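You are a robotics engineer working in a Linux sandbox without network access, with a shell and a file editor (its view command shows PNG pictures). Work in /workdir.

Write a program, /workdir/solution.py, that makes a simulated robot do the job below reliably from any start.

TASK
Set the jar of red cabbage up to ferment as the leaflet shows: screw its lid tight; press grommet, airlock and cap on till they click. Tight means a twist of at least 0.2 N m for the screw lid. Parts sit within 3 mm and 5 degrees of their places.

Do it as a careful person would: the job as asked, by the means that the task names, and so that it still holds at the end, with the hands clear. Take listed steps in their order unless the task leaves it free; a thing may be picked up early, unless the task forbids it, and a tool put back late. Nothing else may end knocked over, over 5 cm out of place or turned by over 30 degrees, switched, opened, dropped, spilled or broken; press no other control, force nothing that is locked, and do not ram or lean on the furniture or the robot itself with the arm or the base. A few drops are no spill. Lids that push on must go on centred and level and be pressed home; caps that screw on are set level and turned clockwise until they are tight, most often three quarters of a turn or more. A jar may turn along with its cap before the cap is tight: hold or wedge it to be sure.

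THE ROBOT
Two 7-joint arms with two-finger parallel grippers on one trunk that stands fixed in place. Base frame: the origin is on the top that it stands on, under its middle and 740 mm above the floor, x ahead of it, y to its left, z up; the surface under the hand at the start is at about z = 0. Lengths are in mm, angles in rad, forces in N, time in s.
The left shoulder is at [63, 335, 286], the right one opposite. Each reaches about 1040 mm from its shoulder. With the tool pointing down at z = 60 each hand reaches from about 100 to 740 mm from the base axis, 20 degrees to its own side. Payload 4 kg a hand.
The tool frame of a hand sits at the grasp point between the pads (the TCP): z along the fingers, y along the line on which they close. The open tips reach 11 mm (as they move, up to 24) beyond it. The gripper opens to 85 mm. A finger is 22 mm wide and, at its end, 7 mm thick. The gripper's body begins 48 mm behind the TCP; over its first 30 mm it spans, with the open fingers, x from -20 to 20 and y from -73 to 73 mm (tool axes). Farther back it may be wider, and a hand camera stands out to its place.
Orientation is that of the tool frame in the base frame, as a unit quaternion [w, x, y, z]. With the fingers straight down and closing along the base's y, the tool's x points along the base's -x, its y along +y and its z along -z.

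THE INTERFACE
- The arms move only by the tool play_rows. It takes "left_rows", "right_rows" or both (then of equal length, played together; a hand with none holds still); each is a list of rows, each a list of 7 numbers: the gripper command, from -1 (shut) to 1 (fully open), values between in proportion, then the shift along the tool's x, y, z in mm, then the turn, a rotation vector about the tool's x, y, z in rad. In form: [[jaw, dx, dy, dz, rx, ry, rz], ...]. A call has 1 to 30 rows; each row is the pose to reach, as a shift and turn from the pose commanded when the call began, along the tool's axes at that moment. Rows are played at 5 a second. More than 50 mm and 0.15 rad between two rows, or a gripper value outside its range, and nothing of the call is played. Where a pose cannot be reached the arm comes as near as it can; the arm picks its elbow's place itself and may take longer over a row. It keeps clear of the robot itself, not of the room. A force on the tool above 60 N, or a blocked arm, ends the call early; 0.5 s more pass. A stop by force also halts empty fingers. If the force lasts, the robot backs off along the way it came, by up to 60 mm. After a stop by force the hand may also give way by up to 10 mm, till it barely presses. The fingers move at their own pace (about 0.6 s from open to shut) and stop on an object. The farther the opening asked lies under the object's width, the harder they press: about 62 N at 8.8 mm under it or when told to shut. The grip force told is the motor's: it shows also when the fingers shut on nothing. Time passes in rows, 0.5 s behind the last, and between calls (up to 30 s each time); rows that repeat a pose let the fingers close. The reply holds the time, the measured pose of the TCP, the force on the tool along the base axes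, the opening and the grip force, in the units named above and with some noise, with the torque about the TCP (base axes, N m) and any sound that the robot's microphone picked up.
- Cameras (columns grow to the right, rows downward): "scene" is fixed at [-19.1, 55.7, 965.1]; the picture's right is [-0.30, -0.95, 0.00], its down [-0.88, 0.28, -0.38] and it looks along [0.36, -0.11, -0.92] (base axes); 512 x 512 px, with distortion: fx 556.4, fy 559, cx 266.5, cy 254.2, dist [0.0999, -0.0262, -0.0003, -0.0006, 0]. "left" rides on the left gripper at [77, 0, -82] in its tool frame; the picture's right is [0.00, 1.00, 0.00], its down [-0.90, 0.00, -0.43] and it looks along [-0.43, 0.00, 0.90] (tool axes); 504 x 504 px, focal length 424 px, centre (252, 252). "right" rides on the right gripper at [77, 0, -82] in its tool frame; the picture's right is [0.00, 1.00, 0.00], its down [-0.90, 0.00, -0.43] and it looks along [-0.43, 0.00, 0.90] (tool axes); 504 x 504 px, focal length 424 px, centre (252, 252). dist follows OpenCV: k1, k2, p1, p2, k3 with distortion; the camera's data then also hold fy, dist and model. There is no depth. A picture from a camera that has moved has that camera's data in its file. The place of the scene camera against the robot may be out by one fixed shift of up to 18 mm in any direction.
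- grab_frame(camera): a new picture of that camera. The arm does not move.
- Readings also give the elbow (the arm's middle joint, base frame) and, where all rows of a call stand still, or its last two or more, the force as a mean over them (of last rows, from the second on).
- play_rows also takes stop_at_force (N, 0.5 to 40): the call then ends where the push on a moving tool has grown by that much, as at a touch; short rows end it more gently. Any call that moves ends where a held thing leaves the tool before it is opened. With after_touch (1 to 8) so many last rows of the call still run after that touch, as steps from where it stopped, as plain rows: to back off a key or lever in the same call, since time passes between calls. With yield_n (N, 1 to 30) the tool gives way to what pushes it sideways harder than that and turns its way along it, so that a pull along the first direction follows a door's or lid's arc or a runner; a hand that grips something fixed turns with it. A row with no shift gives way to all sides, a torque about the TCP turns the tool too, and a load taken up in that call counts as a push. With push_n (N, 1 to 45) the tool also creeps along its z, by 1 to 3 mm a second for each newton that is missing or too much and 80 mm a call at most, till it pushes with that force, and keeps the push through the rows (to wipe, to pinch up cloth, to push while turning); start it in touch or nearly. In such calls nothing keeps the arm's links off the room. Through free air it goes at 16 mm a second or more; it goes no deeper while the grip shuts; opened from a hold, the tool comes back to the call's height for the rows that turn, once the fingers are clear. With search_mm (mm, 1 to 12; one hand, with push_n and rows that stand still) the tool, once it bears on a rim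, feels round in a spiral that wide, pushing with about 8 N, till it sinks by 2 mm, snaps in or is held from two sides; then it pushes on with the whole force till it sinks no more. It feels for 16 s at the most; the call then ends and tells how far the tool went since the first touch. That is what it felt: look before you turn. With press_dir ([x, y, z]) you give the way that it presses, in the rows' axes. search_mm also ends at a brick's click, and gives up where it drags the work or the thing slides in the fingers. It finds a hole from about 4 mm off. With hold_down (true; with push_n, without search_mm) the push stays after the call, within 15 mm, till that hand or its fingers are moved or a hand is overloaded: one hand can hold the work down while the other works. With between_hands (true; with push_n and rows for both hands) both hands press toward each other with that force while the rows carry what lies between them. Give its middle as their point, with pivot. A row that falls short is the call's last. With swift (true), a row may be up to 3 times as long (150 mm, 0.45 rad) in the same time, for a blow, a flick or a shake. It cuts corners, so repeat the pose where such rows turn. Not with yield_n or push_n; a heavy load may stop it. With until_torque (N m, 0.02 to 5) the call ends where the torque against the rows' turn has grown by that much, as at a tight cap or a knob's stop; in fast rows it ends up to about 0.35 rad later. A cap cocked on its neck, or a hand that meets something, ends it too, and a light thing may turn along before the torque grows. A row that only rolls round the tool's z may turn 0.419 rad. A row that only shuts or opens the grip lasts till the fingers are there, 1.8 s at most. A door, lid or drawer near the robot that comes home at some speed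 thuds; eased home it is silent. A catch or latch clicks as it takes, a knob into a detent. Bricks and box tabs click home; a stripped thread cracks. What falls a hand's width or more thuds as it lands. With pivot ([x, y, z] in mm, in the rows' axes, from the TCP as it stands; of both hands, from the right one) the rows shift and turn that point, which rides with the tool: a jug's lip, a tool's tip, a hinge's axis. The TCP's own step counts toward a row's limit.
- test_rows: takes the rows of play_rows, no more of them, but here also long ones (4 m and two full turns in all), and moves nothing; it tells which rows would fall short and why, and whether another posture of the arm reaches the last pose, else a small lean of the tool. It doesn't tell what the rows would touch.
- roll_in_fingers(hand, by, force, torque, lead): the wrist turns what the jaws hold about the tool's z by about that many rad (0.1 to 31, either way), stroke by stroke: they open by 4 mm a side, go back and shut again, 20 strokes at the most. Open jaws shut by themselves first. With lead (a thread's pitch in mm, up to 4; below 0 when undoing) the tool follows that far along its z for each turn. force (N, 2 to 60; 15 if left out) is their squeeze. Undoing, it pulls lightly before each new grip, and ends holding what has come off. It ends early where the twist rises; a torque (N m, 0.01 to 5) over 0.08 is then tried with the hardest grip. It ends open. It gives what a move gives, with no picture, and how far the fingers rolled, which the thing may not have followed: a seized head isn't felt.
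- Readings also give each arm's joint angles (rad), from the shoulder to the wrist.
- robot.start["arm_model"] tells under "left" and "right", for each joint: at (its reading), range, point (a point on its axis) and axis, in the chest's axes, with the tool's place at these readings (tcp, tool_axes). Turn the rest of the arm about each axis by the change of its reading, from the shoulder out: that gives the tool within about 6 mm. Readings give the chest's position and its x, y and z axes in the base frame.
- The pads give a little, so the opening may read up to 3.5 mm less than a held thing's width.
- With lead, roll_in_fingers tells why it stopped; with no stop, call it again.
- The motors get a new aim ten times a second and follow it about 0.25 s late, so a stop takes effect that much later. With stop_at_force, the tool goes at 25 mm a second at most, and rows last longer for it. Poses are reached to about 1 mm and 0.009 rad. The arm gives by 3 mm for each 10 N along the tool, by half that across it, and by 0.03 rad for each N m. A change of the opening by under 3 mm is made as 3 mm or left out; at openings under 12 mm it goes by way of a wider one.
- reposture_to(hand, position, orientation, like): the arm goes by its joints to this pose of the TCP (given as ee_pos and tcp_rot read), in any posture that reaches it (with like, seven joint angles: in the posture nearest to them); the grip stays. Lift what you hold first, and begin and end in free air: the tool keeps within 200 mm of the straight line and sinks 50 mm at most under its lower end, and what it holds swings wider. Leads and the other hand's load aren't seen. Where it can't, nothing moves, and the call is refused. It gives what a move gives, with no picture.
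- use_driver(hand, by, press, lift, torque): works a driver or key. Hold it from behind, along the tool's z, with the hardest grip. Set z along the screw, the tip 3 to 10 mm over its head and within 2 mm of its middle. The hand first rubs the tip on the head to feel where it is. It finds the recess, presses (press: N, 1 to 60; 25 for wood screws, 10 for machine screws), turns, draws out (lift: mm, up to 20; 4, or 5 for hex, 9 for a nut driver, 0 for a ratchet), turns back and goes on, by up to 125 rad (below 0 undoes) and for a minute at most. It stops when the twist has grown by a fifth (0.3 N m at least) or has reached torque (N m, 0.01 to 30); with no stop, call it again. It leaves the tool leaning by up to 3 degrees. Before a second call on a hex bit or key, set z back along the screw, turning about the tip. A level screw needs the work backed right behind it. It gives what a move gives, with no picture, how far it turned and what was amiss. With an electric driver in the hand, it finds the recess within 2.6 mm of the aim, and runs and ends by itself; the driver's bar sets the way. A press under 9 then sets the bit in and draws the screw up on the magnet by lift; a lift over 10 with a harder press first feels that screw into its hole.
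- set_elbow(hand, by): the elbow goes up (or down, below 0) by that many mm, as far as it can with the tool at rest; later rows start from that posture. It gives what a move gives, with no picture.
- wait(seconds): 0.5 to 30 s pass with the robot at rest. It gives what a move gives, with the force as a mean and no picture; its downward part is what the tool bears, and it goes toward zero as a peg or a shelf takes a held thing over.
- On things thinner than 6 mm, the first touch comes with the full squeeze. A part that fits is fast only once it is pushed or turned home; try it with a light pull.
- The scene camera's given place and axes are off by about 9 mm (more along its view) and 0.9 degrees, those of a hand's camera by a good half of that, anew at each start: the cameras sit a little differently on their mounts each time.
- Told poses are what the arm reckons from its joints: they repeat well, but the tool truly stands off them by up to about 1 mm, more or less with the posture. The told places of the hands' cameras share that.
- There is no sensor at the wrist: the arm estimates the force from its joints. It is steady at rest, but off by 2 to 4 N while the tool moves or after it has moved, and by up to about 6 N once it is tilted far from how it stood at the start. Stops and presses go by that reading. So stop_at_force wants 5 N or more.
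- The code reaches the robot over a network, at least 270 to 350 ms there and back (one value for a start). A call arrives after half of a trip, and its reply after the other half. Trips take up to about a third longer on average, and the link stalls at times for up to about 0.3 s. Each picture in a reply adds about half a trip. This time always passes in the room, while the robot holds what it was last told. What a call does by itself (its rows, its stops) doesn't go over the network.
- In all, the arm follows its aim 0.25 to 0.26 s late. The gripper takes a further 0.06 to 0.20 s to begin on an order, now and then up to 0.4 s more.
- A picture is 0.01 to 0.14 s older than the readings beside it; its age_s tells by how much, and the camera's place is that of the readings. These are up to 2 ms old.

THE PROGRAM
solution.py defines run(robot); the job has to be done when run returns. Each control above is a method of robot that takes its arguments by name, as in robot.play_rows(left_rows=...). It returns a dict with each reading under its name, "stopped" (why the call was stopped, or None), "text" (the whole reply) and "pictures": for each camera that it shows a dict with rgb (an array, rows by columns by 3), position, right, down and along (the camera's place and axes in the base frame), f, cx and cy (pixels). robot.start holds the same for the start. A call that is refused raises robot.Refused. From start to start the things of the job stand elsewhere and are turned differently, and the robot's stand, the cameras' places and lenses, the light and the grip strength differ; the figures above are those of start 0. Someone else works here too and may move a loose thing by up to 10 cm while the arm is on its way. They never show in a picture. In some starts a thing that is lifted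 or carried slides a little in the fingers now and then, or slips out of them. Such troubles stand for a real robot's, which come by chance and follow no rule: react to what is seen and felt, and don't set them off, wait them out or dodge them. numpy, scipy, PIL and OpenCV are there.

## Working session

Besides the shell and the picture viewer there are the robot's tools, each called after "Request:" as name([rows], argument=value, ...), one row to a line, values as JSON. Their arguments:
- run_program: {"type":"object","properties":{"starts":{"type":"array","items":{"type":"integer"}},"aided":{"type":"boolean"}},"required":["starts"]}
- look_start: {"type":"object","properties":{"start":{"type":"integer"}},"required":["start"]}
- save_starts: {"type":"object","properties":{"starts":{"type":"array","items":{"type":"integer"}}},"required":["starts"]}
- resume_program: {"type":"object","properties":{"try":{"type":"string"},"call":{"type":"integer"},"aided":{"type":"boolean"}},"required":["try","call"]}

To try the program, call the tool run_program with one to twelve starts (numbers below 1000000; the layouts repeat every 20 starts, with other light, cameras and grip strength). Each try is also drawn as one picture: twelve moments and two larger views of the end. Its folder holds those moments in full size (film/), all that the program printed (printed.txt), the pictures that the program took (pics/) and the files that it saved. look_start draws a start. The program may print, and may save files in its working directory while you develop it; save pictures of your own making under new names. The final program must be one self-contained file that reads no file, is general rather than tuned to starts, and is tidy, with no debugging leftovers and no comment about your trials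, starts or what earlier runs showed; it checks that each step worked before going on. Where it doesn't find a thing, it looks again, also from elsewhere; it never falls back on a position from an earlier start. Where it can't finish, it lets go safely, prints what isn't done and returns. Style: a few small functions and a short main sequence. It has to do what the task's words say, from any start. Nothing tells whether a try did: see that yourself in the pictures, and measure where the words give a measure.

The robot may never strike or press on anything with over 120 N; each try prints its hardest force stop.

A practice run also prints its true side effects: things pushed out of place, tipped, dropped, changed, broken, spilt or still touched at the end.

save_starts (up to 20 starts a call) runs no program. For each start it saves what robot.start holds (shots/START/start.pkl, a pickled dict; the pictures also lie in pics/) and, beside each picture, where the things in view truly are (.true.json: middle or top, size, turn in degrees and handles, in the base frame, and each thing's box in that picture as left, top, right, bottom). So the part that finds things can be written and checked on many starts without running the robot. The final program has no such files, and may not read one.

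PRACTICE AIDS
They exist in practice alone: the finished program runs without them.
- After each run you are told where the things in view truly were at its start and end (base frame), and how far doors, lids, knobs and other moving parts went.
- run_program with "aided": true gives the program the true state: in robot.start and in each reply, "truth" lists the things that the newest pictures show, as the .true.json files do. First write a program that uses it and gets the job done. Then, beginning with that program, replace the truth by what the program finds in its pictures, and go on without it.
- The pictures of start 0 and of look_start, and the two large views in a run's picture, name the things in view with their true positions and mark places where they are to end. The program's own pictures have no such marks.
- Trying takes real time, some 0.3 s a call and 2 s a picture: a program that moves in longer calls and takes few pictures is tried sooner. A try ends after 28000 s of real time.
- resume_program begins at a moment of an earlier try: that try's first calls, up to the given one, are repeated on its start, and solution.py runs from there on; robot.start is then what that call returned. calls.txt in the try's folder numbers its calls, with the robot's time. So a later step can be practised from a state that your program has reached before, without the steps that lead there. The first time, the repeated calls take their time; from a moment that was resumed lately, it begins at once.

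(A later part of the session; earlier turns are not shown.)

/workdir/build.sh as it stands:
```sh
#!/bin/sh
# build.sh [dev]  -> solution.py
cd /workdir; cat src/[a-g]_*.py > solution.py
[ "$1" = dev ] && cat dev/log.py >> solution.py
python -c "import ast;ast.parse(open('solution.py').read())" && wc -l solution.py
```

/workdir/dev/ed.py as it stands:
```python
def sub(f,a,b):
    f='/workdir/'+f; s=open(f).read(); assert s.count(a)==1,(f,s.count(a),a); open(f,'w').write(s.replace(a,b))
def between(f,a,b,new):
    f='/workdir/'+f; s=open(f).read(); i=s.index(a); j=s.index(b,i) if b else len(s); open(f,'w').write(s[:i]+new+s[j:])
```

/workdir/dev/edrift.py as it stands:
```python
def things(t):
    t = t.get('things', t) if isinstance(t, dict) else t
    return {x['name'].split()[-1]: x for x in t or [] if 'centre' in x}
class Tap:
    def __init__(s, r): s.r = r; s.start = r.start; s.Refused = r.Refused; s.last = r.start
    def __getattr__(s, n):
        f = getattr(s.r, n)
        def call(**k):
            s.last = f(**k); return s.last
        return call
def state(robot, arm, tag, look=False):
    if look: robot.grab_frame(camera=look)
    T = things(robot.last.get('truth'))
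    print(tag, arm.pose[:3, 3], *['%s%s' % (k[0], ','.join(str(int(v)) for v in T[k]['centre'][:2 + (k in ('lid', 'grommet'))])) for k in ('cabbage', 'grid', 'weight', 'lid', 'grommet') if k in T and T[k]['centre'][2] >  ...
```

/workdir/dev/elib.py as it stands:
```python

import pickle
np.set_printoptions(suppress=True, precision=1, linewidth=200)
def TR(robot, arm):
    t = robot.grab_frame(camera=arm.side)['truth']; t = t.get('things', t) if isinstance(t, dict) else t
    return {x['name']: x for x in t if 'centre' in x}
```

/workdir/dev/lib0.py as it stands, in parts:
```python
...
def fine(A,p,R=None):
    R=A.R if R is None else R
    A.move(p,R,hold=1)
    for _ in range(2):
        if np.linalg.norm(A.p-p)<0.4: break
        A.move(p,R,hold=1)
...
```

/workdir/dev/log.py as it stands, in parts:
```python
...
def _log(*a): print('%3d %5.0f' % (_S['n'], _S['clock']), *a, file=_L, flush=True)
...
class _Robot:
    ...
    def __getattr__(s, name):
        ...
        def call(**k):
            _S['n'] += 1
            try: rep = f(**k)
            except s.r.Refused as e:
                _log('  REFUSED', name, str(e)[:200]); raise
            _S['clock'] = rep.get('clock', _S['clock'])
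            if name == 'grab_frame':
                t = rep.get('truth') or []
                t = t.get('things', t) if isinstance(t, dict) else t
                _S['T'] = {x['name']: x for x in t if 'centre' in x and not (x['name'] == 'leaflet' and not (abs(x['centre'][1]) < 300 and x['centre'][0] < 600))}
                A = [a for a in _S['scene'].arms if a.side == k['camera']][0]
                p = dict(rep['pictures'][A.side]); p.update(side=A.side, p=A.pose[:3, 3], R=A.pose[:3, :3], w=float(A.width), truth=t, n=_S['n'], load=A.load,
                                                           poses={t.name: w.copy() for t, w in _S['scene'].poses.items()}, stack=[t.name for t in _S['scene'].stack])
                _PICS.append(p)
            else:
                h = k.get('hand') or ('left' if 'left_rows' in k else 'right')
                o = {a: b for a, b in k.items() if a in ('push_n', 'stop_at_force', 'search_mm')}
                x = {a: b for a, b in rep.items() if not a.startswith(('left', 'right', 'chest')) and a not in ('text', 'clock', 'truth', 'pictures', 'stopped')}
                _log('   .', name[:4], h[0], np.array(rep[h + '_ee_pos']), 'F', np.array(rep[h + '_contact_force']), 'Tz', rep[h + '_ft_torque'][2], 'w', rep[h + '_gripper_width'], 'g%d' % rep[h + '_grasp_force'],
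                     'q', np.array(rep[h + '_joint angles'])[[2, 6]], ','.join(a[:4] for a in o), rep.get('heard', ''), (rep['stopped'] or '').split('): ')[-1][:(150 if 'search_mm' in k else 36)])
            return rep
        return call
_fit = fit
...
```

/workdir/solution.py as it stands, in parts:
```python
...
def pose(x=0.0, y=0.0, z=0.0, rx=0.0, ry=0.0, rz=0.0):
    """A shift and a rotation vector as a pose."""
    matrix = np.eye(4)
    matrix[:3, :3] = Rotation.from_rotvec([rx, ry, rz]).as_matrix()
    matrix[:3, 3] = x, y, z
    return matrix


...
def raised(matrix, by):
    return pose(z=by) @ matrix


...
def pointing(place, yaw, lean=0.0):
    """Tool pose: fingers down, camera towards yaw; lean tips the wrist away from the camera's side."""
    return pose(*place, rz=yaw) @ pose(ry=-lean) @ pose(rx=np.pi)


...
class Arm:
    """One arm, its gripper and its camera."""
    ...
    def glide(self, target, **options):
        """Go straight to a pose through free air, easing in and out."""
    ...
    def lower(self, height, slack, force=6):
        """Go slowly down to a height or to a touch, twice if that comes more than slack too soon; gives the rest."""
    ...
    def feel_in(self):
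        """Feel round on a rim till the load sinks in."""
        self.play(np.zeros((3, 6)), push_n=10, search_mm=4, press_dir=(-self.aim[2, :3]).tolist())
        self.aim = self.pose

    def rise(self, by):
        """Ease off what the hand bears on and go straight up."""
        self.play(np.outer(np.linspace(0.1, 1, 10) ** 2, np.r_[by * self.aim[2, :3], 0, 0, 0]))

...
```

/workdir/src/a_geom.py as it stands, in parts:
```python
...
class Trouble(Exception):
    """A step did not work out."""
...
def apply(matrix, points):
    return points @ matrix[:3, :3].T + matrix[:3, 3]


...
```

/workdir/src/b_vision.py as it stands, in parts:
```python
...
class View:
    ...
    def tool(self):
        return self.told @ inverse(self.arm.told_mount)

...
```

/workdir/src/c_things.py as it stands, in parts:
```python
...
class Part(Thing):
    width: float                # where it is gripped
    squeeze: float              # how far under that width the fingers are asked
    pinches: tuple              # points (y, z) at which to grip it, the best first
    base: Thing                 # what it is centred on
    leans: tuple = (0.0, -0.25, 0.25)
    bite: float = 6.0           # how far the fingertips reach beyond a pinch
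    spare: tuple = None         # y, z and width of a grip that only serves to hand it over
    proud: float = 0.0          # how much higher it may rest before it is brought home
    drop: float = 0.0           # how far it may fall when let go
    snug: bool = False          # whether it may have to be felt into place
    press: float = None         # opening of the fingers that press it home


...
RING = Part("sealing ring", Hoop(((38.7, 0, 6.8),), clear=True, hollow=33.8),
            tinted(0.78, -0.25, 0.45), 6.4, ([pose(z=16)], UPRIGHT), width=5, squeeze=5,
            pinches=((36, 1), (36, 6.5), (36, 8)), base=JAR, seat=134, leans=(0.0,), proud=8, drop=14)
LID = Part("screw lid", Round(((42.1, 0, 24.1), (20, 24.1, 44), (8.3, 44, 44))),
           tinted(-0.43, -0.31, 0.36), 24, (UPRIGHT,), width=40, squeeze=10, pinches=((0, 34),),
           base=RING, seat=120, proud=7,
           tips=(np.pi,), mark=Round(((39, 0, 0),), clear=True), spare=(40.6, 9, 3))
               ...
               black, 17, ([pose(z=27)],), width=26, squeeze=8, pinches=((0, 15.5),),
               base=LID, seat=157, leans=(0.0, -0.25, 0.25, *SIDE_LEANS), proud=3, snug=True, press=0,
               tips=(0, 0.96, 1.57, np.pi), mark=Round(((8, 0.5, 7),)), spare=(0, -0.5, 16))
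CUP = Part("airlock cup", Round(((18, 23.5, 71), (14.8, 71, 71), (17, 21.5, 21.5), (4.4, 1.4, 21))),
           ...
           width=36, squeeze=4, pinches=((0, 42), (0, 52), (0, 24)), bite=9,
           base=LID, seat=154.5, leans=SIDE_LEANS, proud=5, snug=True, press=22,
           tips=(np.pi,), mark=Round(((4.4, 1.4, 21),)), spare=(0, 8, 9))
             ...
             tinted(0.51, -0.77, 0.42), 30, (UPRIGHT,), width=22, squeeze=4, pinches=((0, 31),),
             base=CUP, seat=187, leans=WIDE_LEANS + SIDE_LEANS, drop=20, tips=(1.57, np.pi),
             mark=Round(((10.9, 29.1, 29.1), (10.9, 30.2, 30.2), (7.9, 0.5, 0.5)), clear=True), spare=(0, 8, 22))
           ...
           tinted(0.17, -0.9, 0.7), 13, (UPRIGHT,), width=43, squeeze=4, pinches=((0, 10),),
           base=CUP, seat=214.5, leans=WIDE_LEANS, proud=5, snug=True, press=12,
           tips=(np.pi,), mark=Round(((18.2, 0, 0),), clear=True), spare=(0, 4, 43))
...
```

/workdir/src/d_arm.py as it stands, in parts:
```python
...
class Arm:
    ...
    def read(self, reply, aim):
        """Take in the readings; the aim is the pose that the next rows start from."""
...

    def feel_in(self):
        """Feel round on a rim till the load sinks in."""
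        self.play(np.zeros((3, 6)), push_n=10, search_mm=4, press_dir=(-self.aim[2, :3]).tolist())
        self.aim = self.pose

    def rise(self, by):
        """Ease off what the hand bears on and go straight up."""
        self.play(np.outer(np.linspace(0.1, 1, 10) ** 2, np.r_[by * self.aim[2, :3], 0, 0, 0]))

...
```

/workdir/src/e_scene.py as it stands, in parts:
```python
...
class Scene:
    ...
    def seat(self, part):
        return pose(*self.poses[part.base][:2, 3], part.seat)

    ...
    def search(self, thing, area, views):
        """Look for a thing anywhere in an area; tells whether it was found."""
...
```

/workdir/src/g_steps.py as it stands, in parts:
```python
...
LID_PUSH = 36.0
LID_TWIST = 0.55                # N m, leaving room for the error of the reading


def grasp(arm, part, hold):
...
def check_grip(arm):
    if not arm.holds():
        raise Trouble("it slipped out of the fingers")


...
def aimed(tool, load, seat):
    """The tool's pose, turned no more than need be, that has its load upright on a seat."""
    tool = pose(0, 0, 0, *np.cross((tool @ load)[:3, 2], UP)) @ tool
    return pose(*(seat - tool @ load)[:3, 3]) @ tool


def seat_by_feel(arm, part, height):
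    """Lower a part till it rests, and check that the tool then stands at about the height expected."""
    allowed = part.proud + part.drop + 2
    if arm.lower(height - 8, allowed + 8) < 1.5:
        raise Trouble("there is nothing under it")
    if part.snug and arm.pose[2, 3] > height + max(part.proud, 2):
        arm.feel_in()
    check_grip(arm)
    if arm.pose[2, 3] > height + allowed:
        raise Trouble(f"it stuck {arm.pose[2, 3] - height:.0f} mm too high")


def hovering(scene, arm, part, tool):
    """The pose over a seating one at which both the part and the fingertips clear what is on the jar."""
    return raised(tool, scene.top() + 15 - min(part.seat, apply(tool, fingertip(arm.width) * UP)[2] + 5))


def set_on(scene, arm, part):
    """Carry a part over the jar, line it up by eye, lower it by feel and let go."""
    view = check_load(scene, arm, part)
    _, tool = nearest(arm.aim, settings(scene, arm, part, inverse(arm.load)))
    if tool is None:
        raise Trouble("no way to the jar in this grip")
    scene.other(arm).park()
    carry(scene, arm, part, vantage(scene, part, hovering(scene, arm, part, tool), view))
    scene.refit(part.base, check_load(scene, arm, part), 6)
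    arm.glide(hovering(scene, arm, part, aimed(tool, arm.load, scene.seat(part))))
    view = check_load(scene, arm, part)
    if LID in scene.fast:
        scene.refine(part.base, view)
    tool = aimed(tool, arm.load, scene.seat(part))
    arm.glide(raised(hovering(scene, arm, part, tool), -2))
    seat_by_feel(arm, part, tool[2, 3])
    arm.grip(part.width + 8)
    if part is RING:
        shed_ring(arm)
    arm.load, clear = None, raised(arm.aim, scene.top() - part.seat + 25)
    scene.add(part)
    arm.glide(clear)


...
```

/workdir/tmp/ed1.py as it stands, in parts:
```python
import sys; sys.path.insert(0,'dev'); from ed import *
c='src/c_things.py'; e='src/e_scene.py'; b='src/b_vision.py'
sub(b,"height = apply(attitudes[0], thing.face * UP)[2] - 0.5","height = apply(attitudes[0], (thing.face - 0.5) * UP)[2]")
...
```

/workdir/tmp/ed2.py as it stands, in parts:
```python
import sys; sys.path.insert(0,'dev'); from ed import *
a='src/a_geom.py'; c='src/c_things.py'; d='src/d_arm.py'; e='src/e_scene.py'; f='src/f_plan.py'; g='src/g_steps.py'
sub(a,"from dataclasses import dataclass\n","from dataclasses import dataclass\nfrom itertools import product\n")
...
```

```bash
cd /workdir
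python - <<'E'
import glob,re,collections
n=collections.Counter()
for f in sorted(glob.glob('/workdir/runs/0[5-7]*/log.txt')):
    if int(f.split('/')[-2][:3])<57: continue
    L=open(f,errors='ignore').read().split('\n'); part=None
    for i,l in enumerate(L):
        m=re.search(r'>> set_on +\w+ (.*)',l)
        if m: part=m.group(1).strip(); n[part]+=1
        if 'push,sear' in l:
            p=lambda s:[float(v) for v in re.search(r'\[([^\]]*)\]',s).group(1).split()]
            a,b=p(L[i-1]),p(l); nxt=[x for x in L[i+1:i+3] if '!!' in x]
            print(f.split('/')[-2][:3],f.split('/')[-2][-3:],part,'dxy %.1f %.1f dz %.1f'%(b[0]-a[0],b[1]-a[1],b[2]-a[2]),'t',int(l.split()[1])-int(L[i-1].split()[1]),l.split('push,sear')[1][:28],nxt[0][20:60] if nxt else '')
print(n)
E
```

```text
057 106 grommet dxy -0.3 2.8 dz -5.5 t 9   it sank and bears again, o 
057 106 airlock cap dxy -0.9 -1.2 dz -4.9 t 18   it sank and bears again, o 
057 107 grommet dxy -0.3 1.2 dz -5.4 t 8   it sank and bears again, o 
057 108 grommet dxy -1.6 1.3 dz -5.7 t 5   it sank and bears again, o 
057 109 grommet dxy 0.6 -1.4 dz -5.6 t 7   it sank and bears again, o 
057 109 airlock cup dxy -2.5 0.6 dz -19.2 t 5   it sank and bears again, o 
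058 111 grommet dxy 0.3 1.3 dz -5.4 t 6   it sank and bears again, o 
058 114 grommet dxy -0.4 0.4 dz -5.6 t 18    
058 115 grommet dxy -1.5 -1.0 dz -5.7 t 7   it sank and bears again, o 
058 116 grommet dxy 0.7 1.3 dz -6.9 t 6  snap it sank and bears agai 
058 118 grommet dxy -0.6 -0.9 dz -5.7 t 5   it sank and bears again, o 
058 120 grommet dxy -0.6 -2.4 dz -4.7 t 17    
059 123 grommet dxy 0.1 1.8 dz -5.3 t 12   it sank and bears again, o 
059 124 grommet dxy 0.5 0.8 dz -5.5 t 4   it sank and bears again, o 
059 124 airlock cup dxy 0.6 0.4 dz -15.7 t 19    
059 125 grommet dxy 0.6 1.1 dz -5.3 t 6   it sank and bears again, o 
059 126 grommet dxy -0.4 0.5 dz -4.9 t 5   it sank and bears again, o 
059 129 grommet dxy 0.5 -1.4 dz -5.7 t 8   it sank and bears again, o 
059 129 airlock cup dxy 0.0 -0.6 dz -0.9 t 18    it stuck 22 mm too high
059 129 airlock cup dxy -5.0 5.0 dz -11.3 t 12   it sank and bears again, o it stuck 12 mm too high
059 129 airlock cup dxy -3.6 5.5 dz -11.3 t 9   it sank and bears again, o it stuck 13 mm too high
059 130 grommet dxy -0.7 0.9 dz -5.4 t 6   it sank and bears again, o 
060 129 grommet dxy 1.1 -1.3 dz -5.3 t 7   it sank and bears again, o 
060 129 airlock cap dxy 0.2 -0.4 dz -9.0 t 19    
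060 135 grommet dxy -0.6 -2.2 dz -5.6 t 8   it sank and bears again, o 
060 135 airlock cap dxy -4.1 -3.4 dz -5.6 t 17    
060 136 grommet dxy -0.4 1.5 dz -5.7 t 5   it sank and bears again, o 
060 138 grommet dxy -0.2 -1.9 dz -5.4 t 5   it sank and bears again, o 
060 139 grommet dxy 0.0 1.0 dz -5.5 t 5   it sank and bears again, o 
060 140 grommet dxy -1.7 -0.4 dz -2.9 t 17    
060 143 grommet dxy 1.7 1.3 dz -5.5 t 6   it sank and bears again, o 
067 145 grommet dxy -0.3 -1.7 dz -6.6 t 17   it sank and bears again, o 
067 146 grommet dxy -0.9 1.2 dz -5.6 t 6   it sank and bears again, o 
067 147 airlock cap dxy 0.2 -3.3 dz -5.8 t 16   it sank and bears again, o 
067 148 grommet dxy 0.9 0.9 dz -5.7 t 6   it sank and bears again, o 
067 150 grommet dxy -0.4 1.0 dz -5.5 t 6   it sank and bears again, o 
067 156 grommet dxy -0.3 1.1 dz -5.4 t 6   it sank and bears again, o 
072 158 airlock cap dxy -0.5 -0.1 dz -8.1 t 18    
072 159 airlock cup dxy 0.9 1.7 dz -18.7 t 3   it sank and bears again, o 
072 162 grommet dxy 0.5 -2.8 dz -5.8 t 8   it sank and bears again, o 
072 164 grommet dxy 1.0 -0.7 dz -5.5 t 8   it sank and bears again, o 
072 165 grommet dxy -1.1 1.0 dz -5.6 t 5   it sank and bears again, o 
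072 166 grommet dxy -0.6 1.3 dz -5.2 t 6   it sank and bears again, o 
072 175 grommet dxy -0.8 1.5 dz -4.8 t 9   it sank and bears again, o 
077 170 grommet dxy -1.0 -1.8 dz -5.8 t 7   it sank and bears again, o 
077 171 grommet dxy -0.6 1.2 dz -5.4 t 6   it sank and bears again, o 
077 171 airlock cap dxy -0.1 -0.5 dz -9.0 t 3   it sank and bears again, o 
077 172 grommet dxy -0.8 -0.5 dz -7.1 t 16   it sank and bears again, o 
077 176 grommet dxy -0.6 -1.6 dz -5.5 t 8   it sank and bears again, o 
077 176 airlock cap dxy -0.3 -0.6 dz -5.6 t 3   it sank and bears again, o 
077 177 grommet dxy 0.7 -1.3 dz -5.5 t 7   it sank and bears again, o 
077 178 airlock cap dxy -0.7 0.1 dz -8.5 t 18    
Counter({'airlock cup': 94, 'weight': 84, 'screw lid': 82, 'airlock cap': 81, 'press grid': 79, 'grommet': 78, 'float': 78, 'sealing ring': 77})
```

```bash
cd /workdir; grep -a -B12 -A32 '^407 ' runs/077_start171/log.txt | cut -c1-175; grep -a -B3 -A1 '^411 ' runs/077_start176/log.txt | cut -c1-150;  grep -a -B4 -A1 '^486 ' runs/077_start178/log.txt | cut -c1-150; for r in 168 169 170 172 173 174 177; do grep -a -A14 '>> set_on .* airlock cap' runs/077_start$r/log.txt | grep -a 'stop  the force' | cut -c1-110; done
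```

```text
397  1140 >> set_on  right airlock cap
398  1140 fit pic89 airlock cap 0.70/69/71 moved [-0.3 -0.1  0. ] tilt 0.0 err [-1.3 -0.6  0.2] true [155.0, 223.0, 97.0] tilt 0
399  1144    . play r [154.1 222.3 328.5] F [-0.2 -0.9 -0.7] Tz 0.07 w 42.9 g20 q [-0.  -1.4]   
400  1147    . play r [271.5 -52.6 328.3] F [0.2 1.  0.6] Tz 0.04 w 42.9 g20 q [ 0.1 -0.9]   
401  1147 fit pic90 airlock cap 0.66/65/67 moved [0.2 0.  0.3] tilt 0.5 err [-0.2 -0.2 -0. ] true [272.0, -52.0, 310.0] tilt 0
401  1147 fit pic90 airlock cup 0.74 moved [-0.3 -0.5  0. ] tilt 0.0 err [-1. -1.  0.] true [327.0, -52.0, 190.0] tilt 0
402  1149    . play r [325.9 -53.3 265.7] F [ 1.9 -0.8  0.5] Tz 0.05 w 42.9 g20 q [ 0.1 -0.8]   
403  1149 fit pic91 airlock cap 0.68/67/68 moved [-0.1  0.  -0.2] tilt 0.5 err [-1.1  0.   0.1] true [327.0, -53.0, 248.0] tilt 0
403  1149 fit pic91 airlock cup 0.75 moved [0.1 0.7 0. ] tilt 0.0 err [-0.9 -0.4  0. ] true [327.0, -52.0, 190.0] tilt 0
404  1151    . play r [325.9 -52.5 263.5] F [ 0.4 -0.7  0.3] Tz 0.1 w 42.9 g20 q [ 0.1 -0.8]   
405  1154    . play r [326.4 -51.9 250.2] F [-0.9 -0.9  2.4] Tz -0.1 w 42.9 g20 q [ 0.1 -0.8] stop  the force on the tool changed by as 
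406  1155    . play r [326.5 -51.8 250.2] F [-0.6 -0.6  1.7] Tz -0.06 w 42.9 g20 q [ 0.1 -0.8] stop  the force on the tool changed by as 
407  1158    . play r [326.4 -52.3 241.2] F [ 0.2 -0.4  2. ] Tz 0.02 w 42.9 g20 q [ 0.1 -0.8] push,sear  it sank and bears again, or is held from two sides; the commanded pose
408  1160    . play r [326.4 -52.2 241.1] F [0.7 0.1 1.2] Tz 0.01 w 51.2 g0 q [ 0.1 -0.8]   
409  1161    . play r [326.5 -52.2 277.2] F [0.  0.  0.1] Tz 0.09 w 51.2 g0 q [ 0.1 -0.8]   
409  1161 >> press  right airlock cap
409  1161 >> inspect  right airlock cap  
410  1163    . play r [326.3 -52.4 339.8] F [ 1.5 -0.7 -1.2] Tz -0.02 w 51.2 g0 q [ 0.1 -0.8]   
411  1166    . repo r [326.4 -52.2 339.5] F [-0.5  0.1  0.8] Tz 0.03 w 51.2 g0 q [-0.  0.]   
412  1168    . play r [326.4 -52.3 289.7] F [0.9 0.5 1.3] Tz 0.24 w 85.3 g0 q [-0. -0.]   
413  1168 fit pic92 screw lid 0.62 moved [ 0.1 -0.1  0. ] tilt 0.0 err [-0.8 -0.5  0. ] true [327.0, -52.0, 142.0] tilt 0
413  1168 fit pic92 airlock cap 0.67/67/67 moved [-0.  -0.  -1.8] tilt 0.0 err [-0.8 -0.5 -0.3] true [327.0, -52.0, 223.0] tilt 0
414  1170    . play r [326.3 -53.  266.5] F [ 0.5 -0.8  0.1] Tz 0.21 w 11.7 g0 q [-0. -0.]   
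415  1172    . play r [326.5 -52.7 254.8] F [ 0.9 -1.   1.7] Tz 0.05 w 11.7 g0 q [-0. -0.] stop  the force on the tool changed by as 
416  1174    . play r [326.5 -52.7 254.6] F [ 0.5 -1.3  4.4] Tz 0.06 w 11.7 g0 q [-0. -0.]   
417  1175    . play r [326.6 -52.6 254.5] F [-0.4 -2.4  8.6] Tz 0.04 w 11.7 g0 q [-0. -0.]   
418  1177    . play r [326.7 -52.8 254.3] F [-0.8 -1.6 12.3] Tz 0.06 w 11.7 g0 q [-0. -0.]   
419  1178    . play r [326.4 -52.9 254.3] F [-0.4 -2.5 16.1] Tz 0.08 w 11.7 g0 q [-0. -0.]   
420  1180    . play r [326.3 -52.9 254.1] F [-1.  -3.3 20.3] Tz 0.08 w 11.7 g0 q [-0. -0.]   
421  1181    . play r [326.2 -53.  253.1] F [-1.5 -3.3 24.3] Tz 0.09 w 11.7 g0 q [-0. -0.]  snap 
422  1183    . play r [326.1 -52.9 254.5] F [ 1.6 -0.5  0.4] Tz 0.07 w 11.7 g0 q [-0. -0.]   
423  1186    . play r [326.3 -52.9 315.3] F [ 0.5 -0.9 -0.5] Tz -0.05 w 11.7 g0 q [-0. -0.]   
423  1186 >> inspect  right airlock cap 
424  1188    . play r [326.3 -52.9 340.2] F [-0.2 -1.1 -0.8] Tz -0.12 w 11.7 g0 q [-0. -0.]   
425  1189    . repo r [326.2 -53.  340.3] F [-0.3 -1.2 -0.9] Tz -0.11 w 11.7 g0 q [-0. -0.]   
426  1190    . play r [326.4 -52.9 284.7] F [-0.1 -0.9  0.6] Tz 0.08 w 85.3 g0 q [-0. -0.]   
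427  1190 fit pic93 screw lid 0.62 moved [0.  0.3 0. ] tilt 0.0 err [-0.7 -0.2  0. ] true [327.0, -52.0, 142.0] tilt 0
427  1190 fit pic93 airlock cap 0.65/64/65 moved [-0.3 -0.4 -0.3] tilt 0.0 err [-1.  -0.6 -0.3] true [327.0, -52.0, 222.0] tilt 0
428  1193    . play r [326.2 -52.7 340. ] F [ 0.5 -0.4  1. ] Tz 0.05 w 85.3 g0 q [-0. -0.]   
429  1200    . repo r [  59.8 -639.9  380. ] F [ 1.  -0.7 -0.5] Tz 0.09 w 85.3 g0 q [ 0.4 -0. ]   
408  1184    . play r [303.8 -57.1 263.7] F [ 0.7 -0.9 -1. ] Tz 0.04 w 42.8 g23 q [-0.   0.7]   
409  1187    . play r [303.9 -57.5 250.4] F [1.  0.1 0.1] Tz -0.02 w 42.8 g22 q [-0.   0.7] stop  the force on the tool changed by as 
410  1188    . play r [303.7 -57.3 249.7] F [ 0.7  0.2 -0.3] Tz 0.06 w 42.8 g23 q [-0.   0.7] stop  the force on the tool changed by as 
411  1191    . play r [303.4 -57.9 244.1] F [0.5 0.3 0.9] Tz 0.09 w 42.8 g22 q [-0.   0.7] push,sear  it sank and bears again, or is held from two sid
412  1193    . play r [303.4 -57.9 244. ] F [0.5 0.2 0.2] Tz 0.08 w 51.6 g0 q [-0.   0.7]   
482  1397 fit pic122 airlock cup 0.78 moved [0.  0.1 0. ] tilt 0.0 err [-0.  1.  0.] true [285.0, -115.0, 190.0] tilt 0
483  1399    . play r [ 284.5 -114.4  264.2] F [1.3 1.7 0.3] Tz 0.24 w 42.4 g16 q [0. 0.]   
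484  1402    . play r [ 285.3 -114.3  250. ] F [0.7 1.4 0. ] Tz 0.17 w 42.0 g16 q [0. 0.] stop  the force on the tool changed by as 
485  1403    . play r [ 285.6 -114.4  249.6] F [ 0.7  1.3 -1.1] Tz 0.02 w 42.0 g16 q [0. 0.] stop  the force on the tool changed by as 
486  1421    . play r [ 284.9 -114.3  241.1] F [-0.1 -1.4  9.8] Tz 0.15 w 42.0 g16 q [-0.  0.] push,sear  
487  1423    . play r [ 284.9 -114.6  241.3] F [-0.4  2.4 -0.6] Tz 0.18 w 51.7 g0 q [-0.  0.]   
656  2088    . play l [322.7 -73.2 242.9] F [-0.2 -0.4 -0.9] Tz -0.06 w 42.8 g18 q [ 0.  -1.8] stop  the force
534  1607    . play l [308.   53.3 242.8] F [1.  1.5 3.5] Tz -0.06 w 42.7 g18 q [-0.5 -1.4] stop  the force on
492  1464    . play l [277.9 -49.6 242.1] F [-0.6 -1.2  3.1] Tz 0.07 w 42.8 g17 q [-0.   2.1] stop  the force 
441  1305    . play r [332.7 -77.5 240.9] F [ 1.5 -0.7 -0.3] Tz 0.08 w 42.8 g16 q [ 0.1 -2.3] stop  the force 
533  1543    . play l [276.7 -98.3 239.6] F [-0.4  1.3  4.1] Tz 0.13 w 42.8 g16 q [-0.  -1.1] stop  the force 
398  1169    . play r [339.7 -55.5 241.5] F [-0.1 -2.9  3.5] Tz -0.06 w 42.8 g17 q [ 0.2 -1. ] stop  the force
481  1463    . play r [310.  -63.7 241.4] F [ 0.9  0.5 -0.5] Tz 0.24 w 42.4 g17 q [-0. -0.] stop  the force on
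```

```bash
cd /workdir; cat > dev/e_d4.py <<'E'
def run(robot):
    robot = Tap(robot); arm = Arm(robot, 'right', set()); arm.opening = 39
    robot.grab_frame(camera='right'); robot.grab_frame(camera='scene')
    base = arm.aim.copy()
    def show(tag):
        T = things(robot.last.get('truth')); c = T.get('cap')
        print(tag, (arm.pose - base)[:3, 3], 'cap', c and (np.array(c['centre']) - arm.pose[:3, 3], c['tilt']), *[T[k]['centre'][:2] for k in ('cabbage', 'weight') if k in T])
    show('start'); arm.rise(4)
    for off in product((-1.4, -0.7, 0, 0.7, 1.4), repeat=2):
        t = pose(*off) @ base
        arm.glide(raised(t, 4))
        arm.lower(t[2, 3] - 14, 20); show(' peck')
        arm.rise(base[2, 3] + 4 - arm.pose[2, 3])
    for off in ((1.3, 0), (0, 1.3), (-1.3, 0)):
        t = pose(*off) @ base
        arm.glide(raised(t, 4))
        arm.lower(t[2, 3] - 14, 20); show(' touch')
        arm.feel_in(); show(' felt')
        arm.rise(base[2, 3] + 4 - arm.pose[2, 3])
E
cat src/[a-g]_*.py dev/elib.py dev/edrift.py dev/e_d4.py > solution.py; python -c "import solution"
```

```text
(no output)
```

Request:
resume_program(try="077_start171", call=406, aided=true)

```text
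start 171: the program ran to its end; ended at 1359 s after 90 calls; force stops 0; side effects: pickle cap is still touched; picture: runs/089_start171/film.png
truly, at the start (base frame, mm): jar of red cabbage middle [326.0, -54.0, 70.0], turned -81.0 degrees; press grid middle [462.0, -209.0, 16.0], turned -41.0 degrees; stoneware weight middle [320.0, -312.0, 13.0], turned -94.0 degrees; sealing ring middle [229.0, 86.0, 19.0], turned -94.0 degrees; float middle [174.0, -2.0, 17.0], turned 116.0 degrees; screw lid middle [308.0, -203.0, 22.0], turned -34.0 degrees; grommet middle [337.0, 52.0, 36.0], turned -94.0 degrees; airlock cup middle [278.0, 252.0, 18.0], turned 2.0 degrees; airlock cap middle [154.0, 222.0, 8.0], turned 166.0 degrees; leaflet middle [520.0, 78.0, 133.0], turned -89.0 degrees; drying rest middle [274.0, 83.0, 17.0], turned -94.0 degrees; orange t-shirt middle [757.0, -269.0, 36.0], its own corners (two of the hem, then the upper outer ends) [[836.0, -264.0, 5.0], [764.0, -272.0, 5.0], [708.0, -171.0, 5.0], [812.0, -346.0, 5.0]], the middle of its top edge [673.0, -246.0, 9.0], 20% lying open; enamel basin middle [760.0, -260.0, 40.0], turned 90.0 degrees; leaflet middle [721.0, 130.0, 133.0], turned 90.0 degrees; new burr middle [220.0, -410.0, 41.0], turned -90.0 degrees
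truly, at the end (base frame, mm): jar of red cabbage middle [327.0, -52.0, 70.0], turned -81.0 degrees; float middle [328.0, -51.0, 204.0], turned 120.0 degrees; screw lid middle [327.0, -52.0, 142.0], turned 139.0 degrees; grommet middle [327.0, -52.0, 166.0], turned -90.0 degrees; airlock cup middle [327.0, -52.0, 190.0], turned -176.0 degrees; airlock cap middle [324.0, -51.0, 235.0], turned 160.0 degrees; drying rest middle [274.0, 83.0, 17.0], turned -94.0 degrees; leaflet middle [520.0, 78.0, 133.0], turned -89.0 degrees; new burr middle [220.0, -410.0, 41.0], turned -90.0 degrees
start [0. 0. 0.] cap (array([  0.5,   0.2, -18. ]), 1) [327.0, -52.0]
 peck [-1.  -0.9 -8.5] cap (array([  0.5,   0.1, -18.5]), 0) [327.0, -52.0]
 peck [-1.3 -1.  -8.5] cap (array([  0.8,   0.2, -18.5]), 0) [327.0, -52.0]
 peck [-1.2 -0.2 -8.4] cap (array([  0.7,   0.4, -18.6]), 0) [327.0, -52.0]
 peck [-1.6 -0.1 -0.8] cap (array([  1.1,   0.3, -18.2]), 7) [327.0, -52.0]
 peck [-2.1  2.   0.9] cap (array([  0.6,   0.2, -17.9]), 6) [327.0, -52.0]
 peck [-0.2 -0.8 -9.3] cap (array([  0.7,   0. , -17.7]), 0) [327.0, -52.0]
 peck [-0.9 -0.7 -9. ] cap (array([  0.4,  -0.1, -18. ]), 1) [327.0, -52.0]
 peck [-0.8 -0.2 -8.9] cap (array([  1.3,   0.4, -18.1]), 1) [327.0, -52.0]
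 peck [-0.5  0.2 -0.8] cap (array([  1. ,   0. , -17.2]), 1) [327.0, -52.0]
 peck [-0.4  1.  -0.7] cap (array([  0.9,   0.2, -17.3]), 1) [327.0, -52.0]
 peck [-0.5 -0.2 -9.1] cap (array([  1. ,   0.4, -17.9]), 1) [327.0, -52.0]
 peck [-0.5 -0.5 -9.2] cap (array([  1. ,  -0.3, -16.8]), 1) [327.0, -52.0]
 peck [-0.1 -0.4 -9.5] cap (array([  0.6,   0.6, -17.5]), 1) [327.0, -52.0]
 peck [ 1.   0.4 -1.4] cap (array([  0.5,  -0.2, -16.6]), 4) [327.0, -52.0]
 peck [ 0.6  0.6 -1.5] cap (array([  0.9,   0.6, -16.5]), 3) [327.0, -52.0]
 peck [-0.2 -0.6 -9.9] cap (array([  0.7,   0.8, -17.1]), 1) [327.0, -52.0]
 peck [ 0.9 -0.5 -2.8] cap (array([  0.6,   0.7, -16.2]), 10) [327.0, -52.0]
 peck [ 1.1 -0.6 -5.3] cap (array([  0.4,  -0.2, -16.7]), 15) [327.0, -52.0]
 peck [ 1.3  0.5 -1.2] cap (array([  0.2,   0.7, -16.8]), 9) [327.0, -52.0]
 peck [-0.5  2.6 -1.3] cap (array([  1. ,   0.6, -15.7]), 1) [327.0, -52.0]
 peck [ 1.7 -2.  -1.4] cap (array([  0.8,   0.2, -15.6]), 7) [327.0, -52.0]
 peck [ 1.1 -0.7 -4.6] cap (array([  0.4,  -0.1, -15.4]), 7) [327.0, -52.0]
 peck [ 2.1  0.  -3.1] cap (array([  0.4,   0.2, -15.9]), 8) [327.0, -52.0]
 peck [ 1.4 -0.1 -2.9] cap (array([  1.1,   0.3, -15.1]), 8) [327.0, -52.0]
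 peck [ 1.9  1.7 -0.8] cap (array([  0.6,   0.5, -16.2]), 8) [327.0, -52.0]
 touch [ 0.8  0.3 -3.3] cap (array([  0.7,  -0.1, -15.7]), 8) [327.0, -52.0]
 felt [  0.1   0.  -11.4] cap (array([  0.4,   0.2, -15.6]), 0) [327.0, -52.0]
 touch [ 0.3  1.8 -2.1] cap (array([  0.2,   0.4, -14.9]), 0) [327.0, -52.0]
 felt [ -0.4  -0.9 -12.1] cap (array([  0.9,   0.1, -14.9]), 0) [327.0, -52.0]
 touch [ -0.5  -0.1 -12. ] cap (array([  0. ,   0.3, -15. ]), 0) [327.0, -52.0]
 felt [ -0.6   0.4 -12.3] cap (array([  0.1,   0.8, -14.7]), 0) [327.0, -52.0]
```

```bash
cd /workdir; cat > tmp/gaps.py <<'E'
import glob,re,collections,numpy as np,sys
np.set_printoptions(suppress=True,precision=1,linewidth=220)
MID={'press grid':(15.5,105),'weight':(12.5,109),'sealing ring':(3.2,134),'screw lid':(22,120),'grommet':(9,157),'airlock cup':(35.5,154.5),'float':(17,187),'airlock cap':(7.5,214.5)}
G=collections.defaultdict(list)
p=lambda s:[float(v) for v in re.search(r'\[([^\]]*)\]',s).group(1).replace(',',' ').split()]
for f in sorted(glob.glob('/workdir/runs/0*/log.txt')):
    if not 57<=int(f.split('/')[-2][:3])<=77: continue
    L=open(f,errors='ignore').read().split('\n'); part=None
    for i,l in enumerate(L):
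        m=re.search(r'>> set_on +\w+ (.*)',l)
        if m: part=m.group(1).strip(); est=None; continue
        if '>>' in l or '!!' in l: part=None
        if not part: continue
        if ' . play' in l or ' . repo' in l: z=p(l)[2]
        if 'fit pic' in l and part in l and 'true' in l: est=p(l.split('true')[1])[2]+p(l.split('err')[1])[2]-z; tr=p(l.split('true')[1])[2]-z
        if ' . play' in l and 'stop' in l and 'stop' not in L[i+1].split('q [')[-1][:24] and est is not None:
            g=z+est-sum(MID[part]); s='push,sear' in L[i+1]
            G[part,'searched' if s else 'direct'].append(g)
            if s: G[part,'after'].append(p(L[i+1])[2]+est-sum(MID[part]))
            part=None
for k in sorted(G): v=np.sort(G[k]); print(k,len(v),v[:4],np.median(v).round(1),v[-6:])
E
python tmp/gaps.py; grep -ah '!! set_on' runs/0[5-7]*/log.txt | sed 's/.*!! set_on//; s/[0-9]* mm/N mm/' | sort | uniq -c | sort -rn
```

```text
     44  it slipped out of the fingers
      3  the hand met something
      3  it stuck N mm too highTraceback (most recent call last):
  File "/workdir/tmp/gaps.py", line 15, in <module>
    if 'fit pic' in l and part in l and 'true' in l: est=p(l.split('true')[1])[2]+p(l.split('err')[1])[2]-z; tr=p(l.split('true')[1])[2]-z
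                                                                                                          ^
NameError: name 'z' is not defined
```

```bash
cd /workdir; sed -i "s/        if not part: continue/        if ' . play' in l or ' . repo' in l: z=p(l)[2]\n        if not part: continue/" tmp/gaps.py; python tmp/gaps.py; grep -ah 'not where it was' runs/0[2-7]*/log.txt runs/07[458]*/printed.txt | sed 's/.*!! //' | sort | uniq -c | sort -rn
```

```text
('airlock cap', 'after') 8 [-0.3 -0.3  1.2  1.2] 1.3 [1.2 1.2 1.4 1.6 1.6 4. ]
('airlock cap', 'direct') 67 [-0.1  0.2  0.6  0.6] 1.7 [2.6 3.1 3.2 3.9 4.2 4.7]
('airlock cap', 'searched') 8 [5.5 6.5 6.8 8.7] 9.1 [ 6.8  8.7  9.5  9.6  9.7 10.6]
('airlock cup', 'after') 6 [-1.8  0.2  0.7 11.4] 6.1 [-1.8  0.2  0.7 11.4 12.  21.4]
('airlock cup', 'direct') 72 [-0.8 -0.7 -0.7 -0.4] 0.4 [1.2 1.2 1.4 1.4 1.5 1.8]
('airlock cup', 'searched') 6 [13.9 19.4 19.4 22.3] 20.8 [13.9 19.4 19.4 22.3 22.7 23.3]
('float', 'direct') 75 [10.3 12.2 12.6 12.7] 14.3 [15.9 16.4 16.6 16.8 17.6 17.9]
('grommet', 'after') 38 [-1.4 -0.8 -0.6 -0.3] 1.9 [3.  3.1 3.2 3.5 4.4 5.1]
('grommet', 'direct') 37 [0.  0.  0.4 0.5] 1.4 [2.  2.1 2.4 2.5 3.1 3.2]
('grommet', 'searched') 38 [5.  5.  5.2 5.2] 7.2 [ 8.5  8.6  8.6  9.2  9.2 10.6]
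('press grid', 'direct') 76 [-0.5 -0.1 -0.1  0. ] 0.6 [1.3 1.3 1.4 1.5 1.5 1.6]
('screw lid', 'direct') 76 [5.9 6.  6.2 6.2] 7.0 [7.8 7.8 7.9 8.1 8.1 8.3]
('sealing ring', 'direct') 77 [10.5 10.9 10.9 11.1] 12.3 [14.8 16.5 17.5 17.6 18.8 20.3]
('weight', 'direct') 76 [-1.4 -1.4 -1.3 -1.2] 0.2 [1.2 1.3 1.4 1.4 1.4 1.7]
      9 take the screw lid is not where it was
      8 take the weight is not where it was
      7 take the sealing ring is not where it was
      7 set_on the screw lid is not where it was
      6 take the airlock cup is not where it was
      5 take the press grid is not where it was
      4 take the float is not where it was
      4 set_on the grommet is not where it was
      3 set_on the jar is not where it was
      3 press grid: the press grid is not where it was
      2 set_on the sealing ring is not where it was
      1 weight: the weight is not where it was
      1 screw lid: the screw lid is not where it was
      1 airlock cap: the airlock cap is not where it was
```

```bash
cd /workdir; cp -r src tmp/src_078; grep -n 'drop\|feel_in\|snug' src/*.py; python - <<'E'
exec(open('dev/ed.py').read())
c='src/c_things.py'; g='src/g_steps.py'; d='src/d_arm.py'
sub(c,'''    drop: float = 0.0           # how far it may fall when let go
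    snug: bool = False          # whether it may have to be felt into place
''','''    release: tuple = (-8, 3)    # heights over its seat: the least that it is lowered to, the most that it is let go at
    snug: bool = False          # whether it may have to be felt into place
''')
sub(c,"leans=(0.0,), proud=8, drop=14)","leans=(0.0,), proud=8, release=(-8, 24))")
sub(c,"base=RING, seat=120, proud=7,","base=RING, seat=120, proud=7, release=(11.5, 13.3), snug=True,")
sub(c,"proud=3, snug=True, press=0,\n               tips","proud=3, release=(-8, 4.2), snug=True,\n               press=0, tips")
sub(c,"proud=5, snug=True, press=22,","proud=5, release=(-8, 6), snug=True, press=22,")
sub(c,"drop=20, tips=(1.57, np.pi),","release=(-8, 22), tips=(1.57, np.pi),")
sub(c,"proud=5, snug=True, press=12,","proud=5, release=(-8, 4.8), snug=True, press=12,")
s=open(d).read(); a=s.index("    def feel_in"); b=s.index("    def rise"); open(d,'w').write(s[:a]+s[b:])
s=open(g).read(); a=s.index("def seat_by_feel"); b=s.index("def hovering")
s=s[:a]+s[b:]
s=s.replace('''def set_on(''','''def seat_by_feel(scene, arm, part, tool):
    """Lower a part into its place; a snug one that meets a rim is lifted and tried a little aside.

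    The grid slides when the jar is jolted, so nothing is dragged over a rim, and the lid falls the last bit by itself.
    """
    least, most = part.release
    for aside in PROBES if part.snug else PROBES[:1]:
        arm.glide(pose(*aside) @ hovering(scene, arm, part, tool))
        height = least + arm.lower(tool[2, 3] + least, most - least)
        check_grip(arm)
        if height < -6.5:
            raise Trouble("there is nothing under it")
        if height < most:
            return
    raise Trouble(f"it stuck {height:.0f} mm too high")


def set_on(''')
s=s.replace('''    tool = aimed(tool, arm.load, scene.seat(part))
    arm.glide(raised(hovering(scene, arm, part, tool), -2))
    seat_by_feel(arm, part, tool[2, 3])
''','''    seat_by_feel(scene, arm, part, aimed(tool, arm.load, scene.seat(part)))
''')
s=s.replace('''LID_TWIST = 0.55                # N m, leaving room for the error of the reading
''','''LID_TWIST = 0.55                # N m, leaving room for the error of the reading
PROBES = [(0, 0, -2)] + [apply(pose(rz=2.4 * k), np.array([0.62 * np.sqrt(k), 0, -2])) for k in range(2, 20)]
''')
open(g,'w').write(s)
l='dev/log.py'
sub(l,'''            return rep
        return call''','''            _drift(rep)
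            return rep
        return call
def _drift(rep):
    t = rep.get('truth') or []; t = t.get('things', t) if isinstance(t, dict) else t
    T = {x['name'].split()[-1]: x['centre'] for x in t if 'centre' in x}
    j = T.get('cabbage'); old = _S.setdefault('D', {})
    for k in ('cabbage', 'grid', 'weight'):
        if j and k in T and np.hypot(T[k][0] - j[0], T[k][1] - j[1]) < 10 and T[k][2] < 124:
            c = np.array(T[k][:2]); o = old.get(k)
            if o is None or (c != o[0]).any(): _log('DRIFT', k, c - (o[0] if o else c), 'now off', c - j[:2], 'since', o and o[1])
            old[k] = c, _S['n']''')
E
grep -n 'release' src/c_things.py; awk 'length>120' src/*.py; ./build.sh dev; grep -n 'def hovering' -A42 src/g_steps.py
```

```text
src/c_things.py:58:    drop: float = 0.0           # how far it may fall when let go
src/c_things.py:59:    snug: bool = False          # whether it may have to be felt into place
src/c_things.py:85:              base=JAR, seat=109, snug=True)
src/c_things.py:88:            pinches=((36, 1), (36, 6.5), (36, 8)), base=JAR, seat=134, leans=(0.0,), proud=8, drop=14)
src/c_things.py:95:               base=LID, seat=157, leans=(0.0, -0.25, 0.25, *SIDE_LEANS), proud=3, snug=True, press=0,
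src/c_things.py:100:           base=LID, seat=154.5, leans=SIDE_LEANS, proud=5, snug=True, press=22,
src/c_things.py:104:             base=CUP, seat=187, leans=WIDE_LEANS + SIDE_LEANS, drop=20, tips=(1.57, np.pi),
src/c_things.py:108:           base=CUP, seat=214.5, leans=WIDE_LEANS, proud=5, snug=True, press=12,
src/d_arm.py:103:    def feel_in(self):
src/g_steps.py:103:    allowed = part.proud + part.drop + 2
src/g_steps.py:106:    if part.snug and arm.pose[2, 3] > height + max(part.proud, 2):
src/g_steps.py:107:        arm.feel_in()
58:    release: tuple = (-8, 3)    # heights over its seat: the least that it is lowered to, the most that it is let go at
88:            pinches=((36, 1), (36, 6.5), (36, 8)), base=JAR, seat=134, leans=(0.0,), proud=8, release=(-8, 24))
91:           base=RING, seat=120, proud=7, release=(11.5, 13.3), snug=True,
95:               base=LID, seat=157, leans=(0.0, -0.25, 0.25, *SIDE_LEANS), proud=3, release=(-8, 4.2), snug=True,
100:           base=LID, seat=154.5, leans=SIDE_LEANS, proud=5, release=(-8, 6), snug=True, press=22,
104:             base=CUP, seat=187, leans=WIDE_LEANS + SIDE_LEANS, release=(-8, 22), tips=(1.57, np.pi),
108:           base=CUP, seat=214.5, leans=WIDE_LEANS, proud=5, release=(-8, 4.8), snug=True, press=12,
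1519 solution.py
102:def hovering(scene, arm, part, tool):
103-    """The pose over a seating one at which both the part and the fingertips clear what is on the jar."""
104-    return raised(tool, scene.top() + 15 - min(part.seat, apply(tool, fingertip(arm.width) * UP)[2] + 5))
105-
106-
107-def seat_by_feel(scene, arm, part, tool):
108-    """Lower a part into its place; a snug one that meets a rim is lifted and tried a little aside.
109-
110-    The grid slides when the jar is jolted, so nothing is dragged over a rim, and the lid falls the last bit by itself.
111-    """
112-    least, most = part.release
113-    for aside in PROBES if part.snug else PROBES[:1]:
114-        arm.glide(pose(*aside) @ hovering(scene, arm, part, tool))
115-        height = least + arm.lower(tool[2, 3] + least, most - least)
116-        check_grip(arm)
117-        if height < -6.5:
118-            raise Trouble("there is nothing under it")
119-        if height < most:
120-            return
121-    raise Trouble(f"it stuck {height:.0f} mm too high")
122-
123-
124-def set_on(scene, arm, part):
125-    """Carry a part over the jar, line it up by eye, lower it by feel and let go."""
126-    view = check_load(scene, arm, part)
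127-    _, tool = nearest(arm.aim, settings(scene, arm, part, inverse(arm.load)))
128-    if tool is None:
129-        raise Trouble("no way to the jar in this grip")
130-    scene.other(arm).park()
131-    carry(scene, arm, part, vantage(scene, part, hovering(scene, arm, part, tool), view))
132-    scene.refit(part.base, check_load(scene, arm, part), 6)
133-    arm.glide(hovering(scene, arm, part, aimed(tool, arm.load, scene.seat(part))))
134-    view = check_load(scene, arm, part)
135-    if LID in scene.fast:
136-        scene.refine(part.base, view)
137-    seat_by_feel(scene, arm, part, aimed(tool, arm.load, scene.seat(part)))
138-    arm.grip(part.width + 8)
139-    if part is RING:
140-        shed_ring(arm)
141-    arm.load, clear = None, raised(arm.aim, scene.top() - part.seat + 25)
142-    scene.add(part)
143-    arm.glide(clear)
144-
```

```bash
cd /workdir; python - <<'E'
import solution as s, numpy as np
print(np.round(s.PROBES,1).tolist())
class A:
    width=20; squeeze=10; n=0
    def glide(a,t): a.t=t; print('glide',t[:3,3].round(1))
    def lower(a,h,slack): a.n+=1; print('lower',h,slack); return 15.0 if a.n<3 else 9.0
    def holds(a): return True
class S:
    def top(x): return 164
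s.seat_by_feel(S(),A(),s.GROMMET,s.pointing((300,0,189),0))
E
```

```text
[[0.0, 0.0, -2.0], [0.1, -0.9, -2.0], [0.7, 0.9, -2.0], [-1.2, -0.2, -2.0], [1.2, -0.7, -2.0], [-0.4, 1.5, -2.0], [-0.8, -1.5, -2.0], [1.6, 0.6, -2.0], [-1.7, 0.7, -2.0], [0.8, -1.8, -2.0], [0.6, 2.0, -2.0], [-1.9, -1.1, -2.0], [2.2, -0.5, -2.0], [-1.3, 1.9, -2.0], [-0.3, -2.4, -2.0], [1.9, 1.6, -2.0], [-2.6, 0.1, -2.0], [1.9, -1.9, -2.0], [-0.1, 2.7, -2.0]]
glide [300.   0. 209.]
lower 181.0 12.2
glide [300.1  -0.9 209. ]
lower 181.0 12.2
glide [300.7   0.9 209. ]
lower 181.0 12.2
```

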